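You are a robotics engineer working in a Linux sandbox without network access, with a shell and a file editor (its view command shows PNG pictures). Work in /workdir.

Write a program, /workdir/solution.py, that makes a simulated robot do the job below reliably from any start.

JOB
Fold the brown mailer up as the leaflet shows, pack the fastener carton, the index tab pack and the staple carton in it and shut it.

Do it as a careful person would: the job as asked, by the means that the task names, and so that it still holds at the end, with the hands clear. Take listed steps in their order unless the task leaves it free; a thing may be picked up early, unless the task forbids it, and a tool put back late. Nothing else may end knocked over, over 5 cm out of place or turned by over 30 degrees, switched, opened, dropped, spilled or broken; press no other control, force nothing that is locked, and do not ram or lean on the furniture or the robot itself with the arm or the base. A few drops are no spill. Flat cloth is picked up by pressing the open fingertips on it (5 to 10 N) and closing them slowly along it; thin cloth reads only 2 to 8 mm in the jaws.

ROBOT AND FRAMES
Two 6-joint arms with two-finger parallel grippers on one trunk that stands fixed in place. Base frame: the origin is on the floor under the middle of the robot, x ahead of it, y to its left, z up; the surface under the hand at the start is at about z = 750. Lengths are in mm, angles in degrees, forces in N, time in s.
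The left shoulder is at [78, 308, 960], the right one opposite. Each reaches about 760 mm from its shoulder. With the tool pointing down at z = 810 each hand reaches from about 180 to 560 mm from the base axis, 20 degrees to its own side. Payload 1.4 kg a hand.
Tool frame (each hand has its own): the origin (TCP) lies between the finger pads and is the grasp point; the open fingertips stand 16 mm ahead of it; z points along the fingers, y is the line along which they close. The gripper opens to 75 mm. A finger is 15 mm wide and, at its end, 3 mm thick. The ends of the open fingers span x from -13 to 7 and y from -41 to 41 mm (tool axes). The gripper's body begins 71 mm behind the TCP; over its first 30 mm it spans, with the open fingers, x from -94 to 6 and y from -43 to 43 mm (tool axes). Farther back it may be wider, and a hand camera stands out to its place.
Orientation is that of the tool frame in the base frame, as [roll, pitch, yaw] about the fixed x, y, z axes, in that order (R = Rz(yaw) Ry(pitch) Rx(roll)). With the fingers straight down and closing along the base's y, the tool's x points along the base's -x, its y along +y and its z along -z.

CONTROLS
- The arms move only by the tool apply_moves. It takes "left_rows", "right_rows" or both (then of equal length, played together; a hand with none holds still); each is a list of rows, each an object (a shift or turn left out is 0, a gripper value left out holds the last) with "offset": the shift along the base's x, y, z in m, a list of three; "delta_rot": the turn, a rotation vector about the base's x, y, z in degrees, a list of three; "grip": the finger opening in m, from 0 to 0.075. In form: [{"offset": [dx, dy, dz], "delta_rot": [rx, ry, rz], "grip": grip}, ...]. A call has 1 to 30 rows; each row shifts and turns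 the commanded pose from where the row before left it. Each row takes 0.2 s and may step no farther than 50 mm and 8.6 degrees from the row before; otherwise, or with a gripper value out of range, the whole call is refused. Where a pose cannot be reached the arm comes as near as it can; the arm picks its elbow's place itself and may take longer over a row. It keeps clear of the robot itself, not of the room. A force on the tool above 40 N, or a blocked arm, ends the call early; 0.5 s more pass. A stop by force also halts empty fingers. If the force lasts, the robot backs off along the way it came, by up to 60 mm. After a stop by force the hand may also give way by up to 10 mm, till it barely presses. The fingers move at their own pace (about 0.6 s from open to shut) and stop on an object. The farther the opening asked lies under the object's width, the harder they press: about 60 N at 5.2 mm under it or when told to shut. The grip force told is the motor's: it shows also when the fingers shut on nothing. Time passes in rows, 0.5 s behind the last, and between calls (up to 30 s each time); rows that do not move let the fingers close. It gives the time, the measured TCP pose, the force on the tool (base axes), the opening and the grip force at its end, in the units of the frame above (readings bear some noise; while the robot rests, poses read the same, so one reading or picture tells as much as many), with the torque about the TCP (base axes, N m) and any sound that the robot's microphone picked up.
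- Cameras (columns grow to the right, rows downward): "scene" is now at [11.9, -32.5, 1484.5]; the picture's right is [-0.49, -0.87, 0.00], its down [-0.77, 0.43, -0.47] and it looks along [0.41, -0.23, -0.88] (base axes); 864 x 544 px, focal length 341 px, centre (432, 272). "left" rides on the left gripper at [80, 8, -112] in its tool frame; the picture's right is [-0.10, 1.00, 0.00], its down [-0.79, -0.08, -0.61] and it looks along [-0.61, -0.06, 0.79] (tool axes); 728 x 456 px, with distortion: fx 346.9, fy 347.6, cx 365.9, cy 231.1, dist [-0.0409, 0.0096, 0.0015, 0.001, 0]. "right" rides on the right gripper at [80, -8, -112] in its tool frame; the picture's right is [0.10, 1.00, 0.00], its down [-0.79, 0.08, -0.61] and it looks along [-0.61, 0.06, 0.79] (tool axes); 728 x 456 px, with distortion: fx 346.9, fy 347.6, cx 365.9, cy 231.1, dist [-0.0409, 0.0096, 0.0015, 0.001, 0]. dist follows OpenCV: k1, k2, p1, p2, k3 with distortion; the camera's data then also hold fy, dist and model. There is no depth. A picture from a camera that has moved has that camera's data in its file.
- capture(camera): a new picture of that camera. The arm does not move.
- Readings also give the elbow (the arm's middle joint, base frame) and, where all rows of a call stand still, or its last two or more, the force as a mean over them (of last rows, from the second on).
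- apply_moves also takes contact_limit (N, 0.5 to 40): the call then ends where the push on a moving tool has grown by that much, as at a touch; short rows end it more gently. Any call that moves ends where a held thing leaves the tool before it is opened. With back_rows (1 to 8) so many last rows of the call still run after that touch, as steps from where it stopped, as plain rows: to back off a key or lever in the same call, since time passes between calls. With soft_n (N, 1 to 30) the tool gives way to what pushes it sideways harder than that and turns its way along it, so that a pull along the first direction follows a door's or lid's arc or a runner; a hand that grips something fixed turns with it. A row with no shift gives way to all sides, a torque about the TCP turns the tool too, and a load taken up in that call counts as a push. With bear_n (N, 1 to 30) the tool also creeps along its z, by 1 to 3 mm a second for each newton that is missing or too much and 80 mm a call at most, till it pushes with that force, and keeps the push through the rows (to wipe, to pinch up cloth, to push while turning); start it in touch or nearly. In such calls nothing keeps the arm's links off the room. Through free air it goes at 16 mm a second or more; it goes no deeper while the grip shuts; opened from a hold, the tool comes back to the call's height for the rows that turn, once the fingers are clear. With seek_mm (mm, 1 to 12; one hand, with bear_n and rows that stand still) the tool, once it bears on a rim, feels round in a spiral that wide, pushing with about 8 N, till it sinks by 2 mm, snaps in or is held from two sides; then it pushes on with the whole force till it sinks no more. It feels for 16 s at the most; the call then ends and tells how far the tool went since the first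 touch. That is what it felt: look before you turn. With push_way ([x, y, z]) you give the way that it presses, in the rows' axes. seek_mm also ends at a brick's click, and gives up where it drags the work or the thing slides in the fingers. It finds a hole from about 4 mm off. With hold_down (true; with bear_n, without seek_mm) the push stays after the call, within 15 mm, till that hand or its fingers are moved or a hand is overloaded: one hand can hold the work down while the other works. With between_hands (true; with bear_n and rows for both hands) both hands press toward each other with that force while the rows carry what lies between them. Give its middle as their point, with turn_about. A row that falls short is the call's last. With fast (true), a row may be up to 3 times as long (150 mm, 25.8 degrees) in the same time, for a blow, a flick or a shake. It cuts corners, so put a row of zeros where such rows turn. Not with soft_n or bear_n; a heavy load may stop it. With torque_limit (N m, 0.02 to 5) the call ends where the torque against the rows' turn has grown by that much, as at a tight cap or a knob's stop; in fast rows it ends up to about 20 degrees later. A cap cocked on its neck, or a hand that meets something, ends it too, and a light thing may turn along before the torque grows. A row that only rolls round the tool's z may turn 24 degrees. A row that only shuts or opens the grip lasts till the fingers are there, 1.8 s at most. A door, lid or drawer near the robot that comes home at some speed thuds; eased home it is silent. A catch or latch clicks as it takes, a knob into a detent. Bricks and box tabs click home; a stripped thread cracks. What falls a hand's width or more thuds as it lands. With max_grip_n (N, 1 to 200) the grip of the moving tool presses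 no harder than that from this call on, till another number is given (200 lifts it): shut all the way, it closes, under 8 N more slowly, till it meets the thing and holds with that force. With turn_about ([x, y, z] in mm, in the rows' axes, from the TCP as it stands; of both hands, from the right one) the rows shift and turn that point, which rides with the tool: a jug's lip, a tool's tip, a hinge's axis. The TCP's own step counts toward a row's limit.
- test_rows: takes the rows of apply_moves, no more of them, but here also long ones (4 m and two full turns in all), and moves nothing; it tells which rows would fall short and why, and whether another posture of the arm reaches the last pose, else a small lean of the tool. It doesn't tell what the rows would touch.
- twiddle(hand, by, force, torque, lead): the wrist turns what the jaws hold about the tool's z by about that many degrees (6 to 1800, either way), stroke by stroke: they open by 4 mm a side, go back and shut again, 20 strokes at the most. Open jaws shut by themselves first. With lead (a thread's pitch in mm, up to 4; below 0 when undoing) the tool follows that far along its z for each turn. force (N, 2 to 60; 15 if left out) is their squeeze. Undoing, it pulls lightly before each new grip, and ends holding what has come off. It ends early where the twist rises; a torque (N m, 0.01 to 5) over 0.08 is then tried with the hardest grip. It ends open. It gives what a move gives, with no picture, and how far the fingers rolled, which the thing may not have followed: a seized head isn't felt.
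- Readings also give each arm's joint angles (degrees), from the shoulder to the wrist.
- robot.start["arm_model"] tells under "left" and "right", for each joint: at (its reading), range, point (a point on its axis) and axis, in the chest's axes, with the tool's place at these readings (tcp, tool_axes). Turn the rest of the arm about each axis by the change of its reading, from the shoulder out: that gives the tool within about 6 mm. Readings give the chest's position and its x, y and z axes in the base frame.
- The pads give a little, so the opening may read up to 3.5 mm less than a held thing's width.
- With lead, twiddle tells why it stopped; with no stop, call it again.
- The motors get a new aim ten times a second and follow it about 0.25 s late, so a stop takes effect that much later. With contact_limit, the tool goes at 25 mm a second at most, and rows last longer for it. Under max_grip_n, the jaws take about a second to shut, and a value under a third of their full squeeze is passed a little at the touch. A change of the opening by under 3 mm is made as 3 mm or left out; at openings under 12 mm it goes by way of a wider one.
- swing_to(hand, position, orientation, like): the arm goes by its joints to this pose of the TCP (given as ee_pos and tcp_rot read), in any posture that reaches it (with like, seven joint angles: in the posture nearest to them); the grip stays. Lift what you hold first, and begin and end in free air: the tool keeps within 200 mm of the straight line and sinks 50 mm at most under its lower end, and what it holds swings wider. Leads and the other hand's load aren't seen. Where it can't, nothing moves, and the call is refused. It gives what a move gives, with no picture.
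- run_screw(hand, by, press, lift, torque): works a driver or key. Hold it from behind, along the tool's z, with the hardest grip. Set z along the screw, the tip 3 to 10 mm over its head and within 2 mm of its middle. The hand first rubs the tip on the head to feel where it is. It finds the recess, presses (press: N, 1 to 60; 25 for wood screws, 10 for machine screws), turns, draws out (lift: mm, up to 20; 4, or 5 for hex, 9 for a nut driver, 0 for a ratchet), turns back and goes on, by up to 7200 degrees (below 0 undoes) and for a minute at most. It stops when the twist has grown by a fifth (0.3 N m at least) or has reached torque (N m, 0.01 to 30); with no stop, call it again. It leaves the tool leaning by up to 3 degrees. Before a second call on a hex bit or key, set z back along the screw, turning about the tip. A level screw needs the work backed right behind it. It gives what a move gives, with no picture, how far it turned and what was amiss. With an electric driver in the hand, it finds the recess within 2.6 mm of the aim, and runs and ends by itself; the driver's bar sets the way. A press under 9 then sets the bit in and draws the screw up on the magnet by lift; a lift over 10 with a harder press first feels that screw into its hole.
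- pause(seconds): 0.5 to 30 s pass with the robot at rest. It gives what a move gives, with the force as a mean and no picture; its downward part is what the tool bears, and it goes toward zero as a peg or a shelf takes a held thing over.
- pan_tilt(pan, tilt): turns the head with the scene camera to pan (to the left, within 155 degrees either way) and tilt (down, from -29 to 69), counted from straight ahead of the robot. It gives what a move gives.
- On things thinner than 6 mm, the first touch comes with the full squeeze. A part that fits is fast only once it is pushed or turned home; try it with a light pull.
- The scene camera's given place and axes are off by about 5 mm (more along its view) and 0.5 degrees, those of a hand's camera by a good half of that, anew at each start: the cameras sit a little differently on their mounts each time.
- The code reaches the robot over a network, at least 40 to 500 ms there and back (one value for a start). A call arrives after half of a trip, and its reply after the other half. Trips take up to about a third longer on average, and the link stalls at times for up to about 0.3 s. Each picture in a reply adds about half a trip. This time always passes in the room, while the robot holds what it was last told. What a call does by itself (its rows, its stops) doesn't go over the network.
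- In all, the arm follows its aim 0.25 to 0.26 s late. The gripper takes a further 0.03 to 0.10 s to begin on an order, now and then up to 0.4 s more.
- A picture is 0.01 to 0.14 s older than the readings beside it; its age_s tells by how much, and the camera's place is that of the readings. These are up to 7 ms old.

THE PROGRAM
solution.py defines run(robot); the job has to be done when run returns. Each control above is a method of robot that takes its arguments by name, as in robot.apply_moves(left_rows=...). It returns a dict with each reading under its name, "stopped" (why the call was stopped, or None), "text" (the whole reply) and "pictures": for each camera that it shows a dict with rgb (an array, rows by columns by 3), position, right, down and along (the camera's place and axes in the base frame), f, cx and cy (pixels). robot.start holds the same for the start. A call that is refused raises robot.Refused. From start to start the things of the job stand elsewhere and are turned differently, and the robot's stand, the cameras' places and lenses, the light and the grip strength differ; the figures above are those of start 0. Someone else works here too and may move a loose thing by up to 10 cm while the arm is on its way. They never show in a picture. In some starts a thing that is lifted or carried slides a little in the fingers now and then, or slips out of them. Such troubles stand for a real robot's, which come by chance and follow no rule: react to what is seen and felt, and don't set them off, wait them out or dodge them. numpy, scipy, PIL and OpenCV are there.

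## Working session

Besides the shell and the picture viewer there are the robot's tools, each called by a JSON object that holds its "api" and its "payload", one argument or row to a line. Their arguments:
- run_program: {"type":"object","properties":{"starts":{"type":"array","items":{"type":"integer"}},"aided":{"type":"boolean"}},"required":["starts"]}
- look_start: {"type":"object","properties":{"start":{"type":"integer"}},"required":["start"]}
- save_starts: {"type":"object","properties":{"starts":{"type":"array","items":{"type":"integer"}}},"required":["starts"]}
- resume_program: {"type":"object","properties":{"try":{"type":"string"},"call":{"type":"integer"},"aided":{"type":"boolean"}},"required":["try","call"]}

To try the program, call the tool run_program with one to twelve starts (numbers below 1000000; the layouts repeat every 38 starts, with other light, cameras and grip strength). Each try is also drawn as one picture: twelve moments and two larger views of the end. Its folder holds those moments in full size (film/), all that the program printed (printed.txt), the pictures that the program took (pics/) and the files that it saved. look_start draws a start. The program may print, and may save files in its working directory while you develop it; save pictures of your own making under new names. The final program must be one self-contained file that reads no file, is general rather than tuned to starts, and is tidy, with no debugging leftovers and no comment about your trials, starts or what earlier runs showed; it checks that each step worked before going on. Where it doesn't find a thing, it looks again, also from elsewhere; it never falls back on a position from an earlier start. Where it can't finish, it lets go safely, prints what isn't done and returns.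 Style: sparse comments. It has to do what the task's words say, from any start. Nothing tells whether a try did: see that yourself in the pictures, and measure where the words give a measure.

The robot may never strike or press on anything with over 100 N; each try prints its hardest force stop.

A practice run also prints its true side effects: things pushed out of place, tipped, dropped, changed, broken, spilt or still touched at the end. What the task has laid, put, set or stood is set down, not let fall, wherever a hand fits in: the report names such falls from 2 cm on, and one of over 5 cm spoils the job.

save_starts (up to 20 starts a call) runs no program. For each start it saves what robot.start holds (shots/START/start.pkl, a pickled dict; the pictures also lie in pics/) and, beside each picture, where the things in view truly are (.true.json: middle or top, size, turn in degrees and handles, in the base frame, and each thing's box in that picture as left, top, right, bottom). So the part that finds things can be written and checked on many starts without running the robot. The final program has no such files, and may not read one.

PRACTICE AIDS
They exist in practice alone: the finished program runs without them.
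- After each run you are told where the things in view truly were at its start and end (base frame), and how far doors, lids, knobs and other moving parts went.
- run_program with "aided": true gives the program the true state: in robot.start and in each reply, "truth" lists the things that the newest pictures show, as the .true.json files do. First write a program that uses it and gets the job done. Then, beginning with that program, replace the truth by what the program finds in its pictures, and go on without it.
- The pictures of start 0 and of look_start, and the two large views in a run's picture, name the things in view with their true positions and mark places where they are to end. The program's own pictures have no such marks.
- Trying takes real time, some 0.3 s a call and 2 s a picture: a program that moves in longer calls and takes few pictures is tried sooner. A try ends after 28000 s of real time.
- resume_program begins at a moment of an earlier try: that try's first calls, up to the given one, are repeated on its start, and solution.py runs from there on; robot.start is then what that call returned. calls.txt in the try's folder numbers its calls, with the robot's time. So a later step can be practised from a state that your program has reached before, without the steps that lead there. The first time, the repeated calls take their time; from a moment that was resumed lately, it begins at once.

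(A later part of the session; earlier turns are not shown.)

```bash
cd /workdir; cat src/e_job.py
```

```text
from d_rig import *


# ---------------------------------------------------------------- the job

PARK = {'left': leaning('left', (250, 450, 960)), 'right': leaning('right', (250, -450, 960))}
OTHER = {'left': 'right', 'right': 'left'}
SET_TIME = 8
CLEAR = 100
MIDDLE = vec(2, 0, 16)
PALM = vec(6, 0, -71)


def reach_of(hand, p):
    return np.hypot(p[0] - 60, p[1] - (300 if hand == 'left' else -300))


def at_ease(hand, T):
    q = inverse(hand, T)
    return slack(q) > 10 and q[2] > 54


def lean_for(hand, p, least=0, roll=0):
    """The least lean at which a hand's fingertips get to p with the joints well off their stops."""
    return next((a for a in range(least, 40, 2) if at_ease(hand, leaning(hand, p, a, roll, TIP))), 40)


class Job:
    def __init__(self, rig):
        self.rig = rig
        self.M = np.eye(4)
        self.folds = {}
        self.places = []
        self.colours = {}
        self.home = None

    def note(self, tag, *cams):
        pass

    def to(self, hand, p, pose, grip=None, push=(0, 0, 0), speed=120):
        """A stop for the hand's working point, all in the mailer's frame."""
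        R = stance(*pose) if len(pose) == 3 and np.ndim(pose) == 1 else pose
        T = self.M @ frame(vec(*p) - R @ self.rig.arms[hand].point, R)
        return To(T, grip, self.M[:3, :3] @ vec(*push), speed)

    def where(self, hand):
        arm = self.rig.arms[hand]
        return apply(inv(self.M) @ arm.pose, arm.point)

    def park(self, *hands):
        self.rig.swing({h: (PARK[h], None) for h in hands})

    # ------------------------------------------------------------ finding and placing the blank

    def find_blank(self):
        for pan in (-15, -35, 5):
            self.rig.take(self.rig.call('pan_tilt', pan=pan, tilt=60))
            view = self.rig.look('scene')
            seen, agreed = fit_blank(view, spot_blank(view), (8, 5, 3, 2))
            if agreed > .7:
                X = view.T @ inv(seen)
                return flat(X[0, 3], X[1, 3], yaw_of(X)), view, seen
        raise Trouble('the flat mailer is nowhere to be seen')

    def survey(self):
        """Finds the blank and uses it as a target to calibrate both arms."""
        rig = self.rig
        for _ in range(3):
            M, view, seen = self.find_blank()
            kept = len(rig.sightings), len(rig.tips), len(self.places)
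            X = view.told @ inv(seen)
            self.places.append(flat(X[0, 3], X[1, 3], yaw_of(X)))
            for h in HANDS:
                for back, up, lean, roll in ((40, 115, 10, 0), (10, 60, 24, 55), (10, 60, 10, -55), (30, 50, 34, 0)):
                    p = M[:3, 3] + rz(heading(h, M[:3, 3])) @ vec(-back, 0, up)
                    p[0] = max(p[0], 330)
                    while not at_ease(h, leaning(h, p, lean_for(h, p, lean, roll), roll, TIP)) and reach_of(h, p) > 400:
                        p = p + rz(heading(h, p)) @ vec(-8, 0, 2)
                    rig.swing({h: (leaning(h, p, lean_for(h, p, lean, roll), roll, TIP), 75)})
                    shot = rig.look(h)
                    T, agreed = fit_blank(shot, M, (24, 20, 16, 12, 8, 5, 3, 3), rough=True)
                    if agreed > .6:
                        rig.sightings.append((h, shot.q, T, len(self.places) - 1))
                        rig.tips += [(shot, tip, uv) for tip, uv in find_fingertips(shot, rig.arms[h].opening)]
                        M = rig.calibrate(self.places)
                        self.colours[h] = shot.colour_at(apply(M, BLANK_FACE))
                self.park(h)
            _, again, still = self.find_blank()
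            counts = [sum(s[0] == h for s in rig.sightings[kept[0]:]) for h in HANDS]
            self.note(f'survey {counts} {rig.misfit:.2f} {M[:2, 3]} {yaw_of(M):.1f}')
            if min(counts) >= 3 and gap(view.told @ inv(seen), again.told @ inv(still))[0] < 8 and rig.misfit < 2:
                rig.scene_error = inv(again.told) @ M @ still
                self.M = M
                self.colours['scene'] = again.colour_at(apply(again.T @ inv(still), BLANK_FACE))
                return
            del rig.sightings[kept[0]:], rig.tips[kept[1]:], self.places[kept[2]:]
        raise Trouble('the mailer could not be measured')

    def workplace(self):
        """Where the blank is folded: clear of the goods board and short of the leaflet."""
        view = self.rig.look('scene')
        xs, ys = np.arange(600, 900, 3.), np.arange(-380, -80, 3.)
        top = view.from_above(flat(0, 0, 0), xs, ys)
        card = view.colour_at(apply(self.M, BLANK_FACE))
        white = ((top[..., 2] > 1.15 * card[2]) & (top[..., 2] > .78 * top[..., 0])).mean(0) > .08
        foot = xs[white.argmax()] if white.any() else xs[-1]
        self.note(f'leaflet {foot}')
        return flat(np.clip(foot - 312, 368, 388), -232, WORK_YAW)

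    def drag(self, goal):
        """Slides the flat blank with one fingertip of each hand."""
        rig = self.rig
        n = int(max(gap(self.M, goal)[0] / 25, gap(self.M, goal)[1] / 6, 1)) + 1
        way = [blend(self.M, goal, t) for t in np.linspace(0, 1, n + 1)]
        spots = [(s * u, v, CARD) for s in (1, -1) for u, v in
                 ((70, -95), (70, -30), (70, 30), (70, 90), (60, 160), (50, 265), (115, -85), (115, 85), (110, 188),
                  (130, -35), (130, 35), (205, -30), (205, 30))]
        tracks = np.array([apply(T, spots) for T in way])
        nearest = np.array([T[0, 3] - 60 for T in way])[:, None]
        ease = {h: np.minimum(np.minimum(620 - reach_of(h, tracks.T).T, reach_of(h, tracks.T).T - 230),
                              2 * (tracks[..., 0] - np.maximum(nearest, 250)) + 40).min(0) for h in HANDS}
        apart = tracks[:, :, None] - tracks[:, None]
        score = np.minimum(np.minimum(ease['left'][:, None], ease['right'][None]),
                           np.minimum(np.linalg.norm(apart[0], axis=-1) - 230, apart[..., 1].min(0) - 110))
        chosen = dict(zip(HANDS, np.unravel_index(score.argmax(), score.shape)))
        self.note(f'drag {[spots[k] for k in chosen.values()]} {score.max():.0f}')
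        stops = {}
        for h, k in chosen.items():
            track = tracks[:, k]
            rig.arms[h].point = TIP
            lean = max(lean_for(h, p, 8) for p in track)
            poses = [leaning(h, p, lean, 0, TIP) for p in track]
            pull = [2.7 * unit(d + 1e-6) + (0, 0, -9) for d in np.diff(track, axis=0)]
            stops[h] = ([To(shifted(poses[0], (0, 0, 12))), To(poses[0], speed=25), To(poses[0], push=(0, 0, -9), speed=30)],
                        [To(poses[0], push=pull[0])] + [To(T, push=f, speed=200) for T, f in zip(poses[1:], pull)])
        rig.swing({h: (shifted(s[0][0].T, (0, 0, 50)), 0) for h, s in stops.items()})
        rig.both({h: s[0] for h, s in stops.items()})
        rig.play({h: [To(blend(A.T, B.T, t, rig.arms[h].point), 0, B.push) for A, B in zip(s[1][:1] + s[1], s[1])
                      for t in (.34, .67, 1)] for h, s in stops.items()})
        for _ in range(8):
            short = {h: (apply(a.goal, TIP) - apply(a.pose, TIP)) * (1, 1, 0) for h, a in rig.arms.items()}
            self.note(f'short {list(short.values())}')
            if max(map(np.linalg.norm, short.values())) < 4:
                break
            rig.play({h: [To(a.goal, 0, a.push + .1 * np.clip(short[h], -7, 7))] * 2 for h, a in rig.arms.items()})
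        rig.both({h: [To(a.pose, push=(0, 0, -9), speed=30)] for h, a in rig.arms.items()})
        self.rise(*HANDS)
        self.park(*HANDS)

    def place_blank(self):
        self.survey()
        goal = self.workplace()
        self.home = goal[:2, 3]
        for _ in range(5):
            far, turned = gap(self.M, goal)
            if far < 9 and turned < 3:
                break
            self.drag(goal)
            self.M = self.find_blank()[0]
            self.note(f'dragged {self.M[:2, 3]} {yaw_of(self.M):.1f}')
        else:
            raise Trouble('the blank does not follow the fingers')
        self.survey()

    # ------------------------------------------------------------ hands on the card

    def locate(self, loose=(), unsure=(), camera='scene'):
        """Measures the mailer's place and some folds; those in unsure may lie anywhere."""
        view = self.rig.look(camera)
        view.learn_card(self.colours[camera])
        loose = {'place': 8, **{name: 6 for name in loose}}
        M, folds, support = fit_mailer([view], self.M, self.folds, loose, (8, 6, 4, 3, 2))
        for name in unsure:
            folds[name] = max(range(-40, 125, 3), key=lambda a: Edges(view, M, {**folds, name: a}).score())
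            loose[name] = 3
        if unsure:
            M, folds, support = fit_mailer([view], M, folds, loose, (3, 2, 2))
        self.M, self.folds = M, folds
        self.note(f'located {self.M[:2, 3]} {yaw_of(self.M):.1f} ' + ' '.join(f'{k}={self.folds[k]:.1f}({support[k][0]}/{support[k][1]})' for k in loose if k in PANELS)
                  + f' {np.sum(list(support.values()), 0)}')

    def spot(self, name, u, v, angle=None, z=0):
        """A point of a panel that is folded by an angle, and the way that its inner face looks."""
        T = placed(self.folds if angle is None else {**self.folds, name: angle}, name)
        return apply(T, (u, v, z)), T[:3, 2]

    def aloft(self, hand, T, height):
        """A pose raised till the fingertips are that high, and leant as far as the arm needs."""
        tip = apply(T, TIP)
        T = shifted(T, (0, 0, max(TABLE + height - tip[2], 0)))
        tip, axis = apply(T, TIP), rz(heading(hand, tip)) @ vec(0, -1, 0)
        poses = [frame(tip - R @ TIP, R) for R in (from_rotvec(a * axis) @ T[:3, :3] for a in range(0, 30, 3))]
        return next((P for P in poses if at_ease(hand, P)), poses[-1])

    def rise(self, *hands, height=CLEAR):
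        arms = self.rig.arms
        self.rig.both({h: [To(arms[h].goal, speed=40), To(self.aloft(h, arms[h].goal, height))] for h in hands})

    def over(self, hand, stop, height=CLEAR):
        """Brings a hand through the air to above a stop."""
        if apply(self.rig.arms[hand].goal, TIP)[2] < TABLE + height - 3:
            self.rise(hand, height=height)
        self.rig.swing({hand: (self.aloft(hand, stop.T, height), stop.grip)})

    def hold(self, hand, u, v, pose, force=20):
        """Pins the card to the table with a shut hand."""
        self.rig.arms[hand].point = TIP
        self.over(hand, self.to(hand, (u, v, 0), pose, 0))
        self.rig.move(hand, self.to(hand, (u, v, 22), pose), self.to(hand, (u, v, CARD), pose, speed=25),
                      self.to(hand, (u, v, CARD), pose, push=(0, 0, -force), speed=25))
        self.folds['base'] = 0
        self.note(f'hold {hand}')

    def pinch(self, hand, name, u, v, R, opening=36, depth=25):
        """Takes a panel by its faces, the fingertips at (u, v) of it."""
        rig = self.rig
        rig.arms[hand].point = MIDDLE
        T = placed(self.folds, name)
        p, R = apply(T, (u, v, CARD / 2)), T[:3, :3] @ R
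        before = self.to(hand, p - (depth + 12) * R[:, 2], R, opening)
        self.over(hand, before)
        rig.move(hand, before, self.to(hand, p, R, speed=60))
        rig.settle(hand)
        rig.move(hand, *[self.to(hand, p, R, g, speed=40) for g in (14, 8, 0, 0, 0, 0)])
        self.note(f'pinched {name}')
        if not .5 < rig.arms[hand].opening < 5:
            raise Trouble(f'the {name} is not between the fingers')

    def carry(self, hand, name, M, press=3, **folds):
        """Moves the mailer, and changes folds, by the panel that a hand has pinched."""
        arm = self.rig.arms[hand]
        grasp = inv(self.M @ placed(self.folds, name)) @ arm.goal
        stops = []
        for t in np.linspace(0, 1, 7)[1:]:
            now = {**self.folds, **{k: self.folds.get(k, 0) * (1 - t) + a * t for k, a in folds.items()}}
            stops.append(To(blend(self.M, M, t) @ placed(now, name) @ grasp, push=(0, 0, -press * (not now.get('base'))), speed=60))
        self.rig.move(hand, *stops)
        self.M, self.folds = M, now

    def press(self, hand, force):
        self.rig.move(hand, To(self.rig.arms[hand].goal, push=(0, 0, -force), speed=25))

    def let_go(self, hand, opening=24):
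        T = self.rig.arms[hand].goal
        self.rig.move(hand, To(T, speed=30), *[To(T, opening)] * 3, To(shifted(T, -35 * T[:3, 2]), speed=70))
        self.rise(hand)

    def peel(self, hand, name, edge, pose, force, angle):
        """Raises a panel off the table by the friction of a fingertip that presses on its cut edge."""
        rig, panel, edge, R = self.rig, PANELS[name], vec(*edge, 0), stance(*pose)
        out, lever = panel.out, (edge - panel.pivot) @ panel.out
        rig.arms[hand].point = vec(6, 20 * np.sign(R[:, 1] @ out), 16)
        pin = rig.here(OTHER[hand])

        def braced(share):
            return To(pin.T, push=pin.push + self.M[:3, :3] @ (share * force * out), speed=10)

        def tipped(a):
            return from_rotvec(a * np.cross((0, 0, 1), out)) @ R

        def pressing(a, speed):
            T = panel.fold(a)
            push = T[:3, :3] @ (-force * np.interp(a, (0, 9), (.7, 1)) * out + (0, 0, min(a / 7, 1.4)))
            return self.to(hand, apply(T, edge), tipped(a / 2), push=push, speed=speed)

        self.over(hand, self.to(hand, edge + 8 * out, R, 40))
        for _ in range(3):
            rig.move(hand, self.to(hand, edge + 8 * out + (0, 0, 8), R, speed=90))
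            rig.settle(hand)
            rig.move(hand, self.to(hand, edge + 7 * out, R, push=(0, 0, -2), speed=18),
                     self.to(hand, edge, R, push=(0, 0, -2), speed=18))
            rig.both({hand: [self.to(hand, edge, R, push=-.7 * force * out + (0, 0, -2), speed=10)], OTHER[hand]: [braced(.6)]})
            rig.move(hand, pressing(0, 5), pressing(250 / lever, 6), pressing(600 / lever, 12),
                     *[pressing(a, lever / 4.5) for a in np.linspace(600 / lever, angle, 7)[1:]])
            slid = (edge - apply(inv(panel.fold(angle)), self.where(hand))) @ out
            self.note(f'peeled {slid:.1f}', 'scene')
            rig.both({hand: [To(rig.arms[hand].goal, speed=12)], OTHER[hand]: [braced(0)]})
            rig.move(hand, self.to(hand, edge + 9 * out + (0, 0, 10), tipped(17), speed=50))
            if slid < 1.8 * force:
                return
            force *= 1.12
        raise Trouble('the card does not come off the table')

    def sweep(self, hand, name, u, v, angles, pose, moment, z=0, speed=50):
        """Takes a fingertip round a panel's hinge, pushing on its outer face; pose depends on the angle."""
        lever = (vec(u, v, 0) - PANELS[name].pivot) @ PANELS[name].out
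        stops = []
        for a, share in angles:
            p, inward = self.spot(name, u, v, a, z)
            stops.append(self.to(hand, p, pose(a), push=share * moment / lever * inward, speed=speed))
        self.rig.move(hand, *stops)

    def crease(self, hand, name, u, v, start, pose, moment, most=158, last=1, z=0):
        """Folds a panel nearly flat and holds it there, so that it springs back to about a right angle."""
        self.sweep(hand, name, u, v, [(a, np.interp(a, (most - 30, most), (1, last))) for a in np.linspace(start, most, 12)],
                   pose, moment, z)
        self.folds[name] = most
        self.rig.wait(SET_TIME)
        self.note(f'flat {name}', 'scene')
        self.sweep(hand, name, u, v, [(most - 15, .8), (130, .5), (110, .2), (90, 0), (78, 0)], pose, moment, z)
        self.folds[name] = 93
        self.rise(hand)
        self.note(f'set {name}', 'scene', hand)

    # ------------------------------------------------------------ the steps

    def crease_front_wall(self):
        """Peels the whole front half up about the back wall's crease to get a finger under the front wall."""
        rig, u = self.rig, 52
        self.hold('left', -20, 85, (34, 10, 70), 22)
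        self.peel('right', 'base', (u, -126.2), (6, 6, -6), 10, 38)
        self.note('let go', 'scene')

        def pose(a):
            return stance(-14, np.interp(a, (20, 150), (35, 20)), 0)

        rig.move('right', self.to('right', (u, -131, 4), pose(20), speed=30), self.to('right', (u, -116, 4), pose(20), speed=20))
        self.rise('left', height=40)
        spot, pin = (-35, 35), (26, 7, 80)
        rig.move('left', self.to('left', (*spot, 40), pin), self.to('left', (*spot, 15), pin, speed=40),
                 self.to('left', (*spot, CARD), pin, speed=15), self.to('left', (*spot, CARD), pin, push=(0, 0, -24), speed=25))
        self.folds.update(front=15, back=8)
        self.note('pinned', 'scene')
        self.crease('right', 'front', u, -114, 10, pose, 150, 156, 5)
        self.rise('left')
        self.folds.update({'base': 8, 'left front ear': -25, 'right front ear': -25})

    def crease_front_ear(self, s):
        hand, name = SIDE[s], SIDE[s] + ' front ear'

        def pose(a):
            return stance(-20, 8, np.interp(a, (-50, 165), (0, 55))) if s > 0 else stance(30, 0, 108)

        self.rig.arms[hand].point = MIDDLE
        first = self.to(hand, self.spot(name, s * 130, -95, -62, -4)[0], pose(-62), 0)
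        self.over(hand, first)
        self.rig.move(hand, first)
        self.crease(hand, name, s * 130, -95, -45, pose, 55, z=-4)

    def crease_back_ear(self, s):
        """The back wall's crease has kept a slight bend, so a fingertip fits under the ear's far corner."""
        rig, hand, name, v = self.rig, SIDE[s], SIDE[s] + ' back ear', 102

        def pose(a):
            return stance(-s * np.interp(a, (20, 160), (33, 25)), 13 if s > 0 else 8, 90 if s > 0 else 80)

        rig.arms[hand].point = TIP
        self.over(hand, self.to(hand, (s * 156, v, 0), pose(0), 0))
        rig.move(hand, self.to(hand, (s * 156, v, 12), pose(0), speed=90))
        rig.settle(hand)
        rig.move(hand, self.to(hand, (s * 154, v, 1), pose(0), push=(0, 0, -2), speed=18),
                 self.to(hand, (s * 137, v, 1), pose(0), push=(-1.5 * s, 0, -1), speed=18))
        self.note('wedged')
        self.crease(hand, name, s * 130, v, 10, pose, 55, 165, z=-3)

    def crease_ears(self):
        self.park(*HANDS)
        self.locate(('base', 'back', 'left front ear', 'right front ear'), ('front',))
        self.hold('right', 45, 25, (0, 6, 0), 16)
        self.crease_back_ear(-1)
        self.rise('right')
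        self.park(*HANDS)
        self.folds['base'] = self.folds['back']
        self.locate(('base', 'back', 'front'))
        self.pinch('right', 'front', 32, -102, astride(100))
        self.carry('right', 'front', self.M, base=0)
        self.carry('right', 'front', flat(*self.home, EAR_YAW))
        self.press('right', 10)
        self.locate(('back', 'front'))
        self.crease_front_ear(-1)
        self.let_go('right')
        self.park(*HANDS)
        self.folds['base'] = self.folds['back']
        self.locate(('base', 'back', 'front'))
        self.pinch('left', 'front', -50, -102, astride(60))
        self.carry('left', 'front', self.M, base=0)
        self.carry('left', 'front', flat(*self.home, SIDE_YAW))
        self.press('left', 10)
        self.locate(('back', 'front'))
        self.crease_front_ear(1)
        self.crease_back_ear(1)
        self.park('right')

    def raise_back_wall(self):
        """Turns the back wall up by its right ear, grasp after grasp, and keeps hold of it."""
        name = 'right back ear'
        for _ in range(4):
            self.locate(('back', name))
            start = self.folds['back']
            spot = np.interp(start, (10, 35), (110, 117)), np.interp(start, (10, 35), (85, 95))
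            p = self.spot(name, *spot)[0] + (0, 0, 25)
            lean = next((a for a in range(-14, 10, 2) if at_ease('right', self.to('right', p, (0, a, 90)).T)), 10)
            lean = max(lean, start - 52)
            self.pinch('right', name, *spot, astride(180 - lean + start), opening=30)
            goal = min(start + 46 - lean, 92)
            if goal > 88:
                break
            self.carry('right', name, self.M, press=2, back=min(goal, 80))
            self.rig.wait(SET_TIME)
            self.note('raised', 'scene')
            self.carry('right', name, self.M, press=0, back=.63 * self.folds['back'] - 5)
            self.let_go('right')
            self.park('right')
        else:
            raise Trouble('the back wall does not come up')
        self.carry('right', name, self.M, press=2, back=60)
        self.carry('left', 'front', self.M, press=8, front=97)
        self.folds['front'] = 91
        self.let_go('left')
        self.park('left')
        self.carry('right', name, shifted(self.M, (20, 0, 0)), press=5, back=95)
        self.folds['back'] = 92
        self.press('right', 12)
        self.note('raised', 'scene')
        self.locate(('back', 'front'))

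    def ease_back_wall(self):
        """Lets the back wall lean out a little, so that the side wall gets past the lid's wing."""
        arm = self.rig.arms['right']
        self.press('right', 6)
        self.folds['lid'] = -1.2
        for _ in range(5):
            self.locate(('back', 'front'))
            off = 88 - self.folds['back']
            if abs(off) < 1:
                return
            turn = self.M @ PANELS['back'].fold(np.clip(off, -4, 4)) @ inv(self.M)
            self.rig.move('right', To(turn @ arm.goal, push=arm.push, speed=20))

    def roll_side(self, s):
        """Stands an outer wall up, rolls the inner wall over the ears and squeezes its tabs into their slots."""
        rig, hand, holder = self.rig, SIDE[s], SIDE[-s]
        outer, top, inner = (f'{hand} {part}' for part in ('outer', 'top', 'inner'))
        rig.arms[hand].point = TIP
        v = -2

        def finger(p, tu, tv, opening=0, push=(0, 0, 0), speed=50):
            """A stop for the tip of the finger that is nearer to the box's middle."""
            R = stance(-s * tu, tv, 90)
            return self.to(hand, p + (opening / 2 + 1.5) * R[:, 1] * np.sign(s * R[0, 1]), R, opening, push, speed)

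        def on_wall(a, rolled, tu, tv, opening, force):
            T = placed({outer: a, top: rolled / 2, inner: rolled / 2}, inner)
            far = np.interp(a, (10, 70), (222, 205)) + np.interp(rolled, (90, 170), (0, 14))
            return finger(apply(T, (s * far, v, -1.5)), tu, tv, opening, force * T[:3, 2], 35)

        held, before = rig.here(holder), self.where(holder)
        edge = self.M @ frame((-s * 93, 0, 0))
        tilted = edge @ frame(R=ry(-s * 4.5)) @ inv(edge) @ held.T
        self.over(hand, finger(vec(s * 254, v, 0), 33, 10))
        rig.both({hand: [finger(vec(s * 254, v, 14), 33, 10, speed=90)], holder: [To(tilted, push=held.push / 2, speed=15)]})
        rig.settle(hand)
        self.note('tilted', 'scene')
        rig.move(hand, finger(vec(s * 250, v, 4), 33, 10, speed=25), finger(vec(s * 222, v, 4), 33, 10, speed=25))
        rig.move(holder, To(held.T, push=held.push, speed=15))
        self.M = self.M @ frame((self.where(holder) - before) * (1, 1, 0))
        self.note('wedged', 'scene')
        rig.move(hand, *[on_wall(a, min(a, 12), np.interp(a, (0, 90), (33, 24)), np.interp(a, (0, 70), (10, 32)), 0, 1.2)
                         for a in np.linspace(8, 90, 8)])
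        self.folds.update({outer: 90, top: 6, inner: 6})
        self.note('upright', 'scene')
        for part in (((30, 24, 0), (45, 24, 20)), ((60, 23, 55), (75, 22, 62)), ((90, 20, 62), (110, 16, 56)), ((130, 8, 46),)):
            rig.move(hand, *[on_wall(90, rolled, tu, 34, opening, np.interp(rolled, (30, 50, 130, 160), (4, 3.3, 3, 0))) for rolled, tu, opening in part])
            self.folds.update({top: part[-1][0] / 2, inner: part[-1][0] / 2})
            self.note('rolled', 'scene')
        rig.move(hand, finger(vec(s * 56, v, 30), 3, 34, 40, (0, 0, -3), 30), finger(vec(s * 57, v, 12), 0, 34, 38, (0, 0, -2), 30))
        self.note('deep', 'scene')
        clicks = rig.clicks
        rig.move(hand, *[finger(vec(s * (95 - opening - 1.5), v, 12), 0, 34, opening) for opening in (34, 30, 26, 22, 18, 14, 10)])
        self.note('closed', 'scene')
        T = rig.arms[hand].goal
        rig.move(hand, *[To(T, 0)] * 6)
        self.note('squeezed', 'scene')
        rig.move(hand, *[To(T, 18)] * 3)
        u = self.where(hand)[0]
        rig.move(hand, self.to(hand, (u, 16, 20), (0, 42, 90), speed=30), self.to(hand, (u, 16, 8), (0, 42, 90), push=(0, 0, -3), speed=20))
        rig.arms[hand].point = PALM
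        self.press(hand, 14)
        self.note(f'pressed {rig.clicks - clicks}', 'scene')
        self.press(hand, 0)
        rig.arms[hand].point = TIP
        self.folds.update({top: 90, inner: 90})

    def take_wall(self, s):
        """Grips the double wall that the fingers already straddle."""
        rig, hand = self.rig, SIDE[s]
        stop = self.to(hand, (s * 89, 4, 24), (0, 37, 90), speed=30)
        rig.move(hand, stop)
        rig.move(hand, *[To(stop.T, 0)] * 5)
        self.note('wall', 'scene')

    def find_goods(self, name):
        for pan in (-15, 15, 40):
            self.rig.take(self.rig.call('pan_tilt', pan=pan, tilt=60))
            C = find_carton(self.rig.look('scene'), name, TABLE + BOARD, (430, 100), 420)
            if C is not None:
                break
        if pan != -15:
            self.rig.take(self.rig.call('pan_tilt', pan=-15, tilt=60))
        if C is None:
            raise Trouble(f'the {name} is nowhere to be seen')
        return C

    def pick(self, name):
        """Takes a carton across its width with the left hand."""
        rig, arm = self.rig, self.rig.arms['left']
        width = GOODS[name][0][1]
        arm.point = TIP

        def grasp(C):
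            for side in range(0, 17, 2):
                for turn in (0, 180, 8, 188, 16, 196):
                    G = C @ frame(R=rz(turn))
                    R = stance(CARTON_LEAN, side * np.sign(G[0, 1]), 0)
                    T = G @ frame(vec(-4, 0, 2.5 + sind(side) * (width / 2 + 9)) - R @ TIP, R)
                    q = inverse('left', shifted(T, (0, 0, 20)))
                    if slack(q) > 8 and q[2] > 40:
                        return T
            raise Trouble(f'the {name} is out of reach')

        C = self.find_goods(name)
        for _ in range(3):
            T = grasp(C)
            T = frame(T[:3, 3], rz(max(-85 - inverse('left', T)[5], 0)) @ T[:3, :3])
            rig.swing({'left': (self.aloft('left', T @ frame((18, 0, -100)), 90), 75)})
            seen = find_carton(rig.look('left'), name, TABLE + BOARD, C[:2, 3], 150)
            self.note(f'carton {C[:3, 3]} {yaw_of(C):.1f}' + ('' if seen is None else f' {seen[:3, 3]} {yaw_of(seen):.1f}'), 'left')
            if seen is None:
                raise Trouble(f'the {name} is not where it was seen')
            moved, C = np.linalg.norm(seen[:2, 3] - C[:2, 3]), seen
            if moved < 25:
                break
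        T = grasp(C)
        rig.move('left', To(shifted(T, (0, 0, 26)), width + 18))
        rig.settle('left')
        rig.move('left', To(T, speed=40), To(shifted(T, (0, 0, -BOARD - 2)), speed=18))
        sunk = apply(T, TIP)[2] - apply(arm.pose, TIP)[2]
        self.note(f'sunk {sunk:.1f}')
        if sunk < -5:
            raise Trouble(f'a finger has come down on the {name}')
        T = shifted(T, (0, 0, 2.5 - sunk))
        rig.move('left', To(T, speed=20))
        rig.squeeze = 12
        rig.move('left', *[To(T, 0, speed=300)] * 7)
        self.note('gripped', 'left')
        rig.move('left', To(shifted(T, (0, 0, 15)), speed=40), To(self.aloft('left', shifted(T, (-15, max(150 - T[1, 3], 0), 0)), 45)))

    def pack(self, name, level):
        rig, arm = self.rig, self.rig.arms['left']
        width = GOODS[name][0][1]
        self.pick(name)
        self.locate()
        T = self.to('left', (-4, 2, level + 3), (CARTON_LEAN, 3, 0)).T
        above = shifted(T, (0, 0, 105 - level))
        gate = [To(shifted(above, self.M[:3, :3] @ vec(*d))) for d in ((-290, -10, -30), (-190, -25, 0), (-90, -20, 0))]
        rig.move('left', *gate, To(above, speed=90))
        rig.settle('left')
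        self.note('over', 'left')
        rig.move('left', To(shifted(T, (0, 0, 12)), speed=70))
        rig.settle('left')
        rig.move('left', To(T, speed=20), To(T, push=(0, 0, -3), speed=20))
        self.note('down', 'scene')
        rig.move('left', To(T, speed=20), *[To(T, width + 8, speed=300)] * 4, To(shifted(T, (0, 0, 25)), speed=50))
        rig.squeeze = 200
        rig.move('left', To(above))
        self.note('packed', 'left')
        rig.move('left', *gate[::-1])
        self.park('left')


WORK_YAW = -52
EAR_YAW = -85
SIDE_YAW = -93
CARTON_LEAN = 32
PACK_PLACE = flat(374, -130, -70)
```

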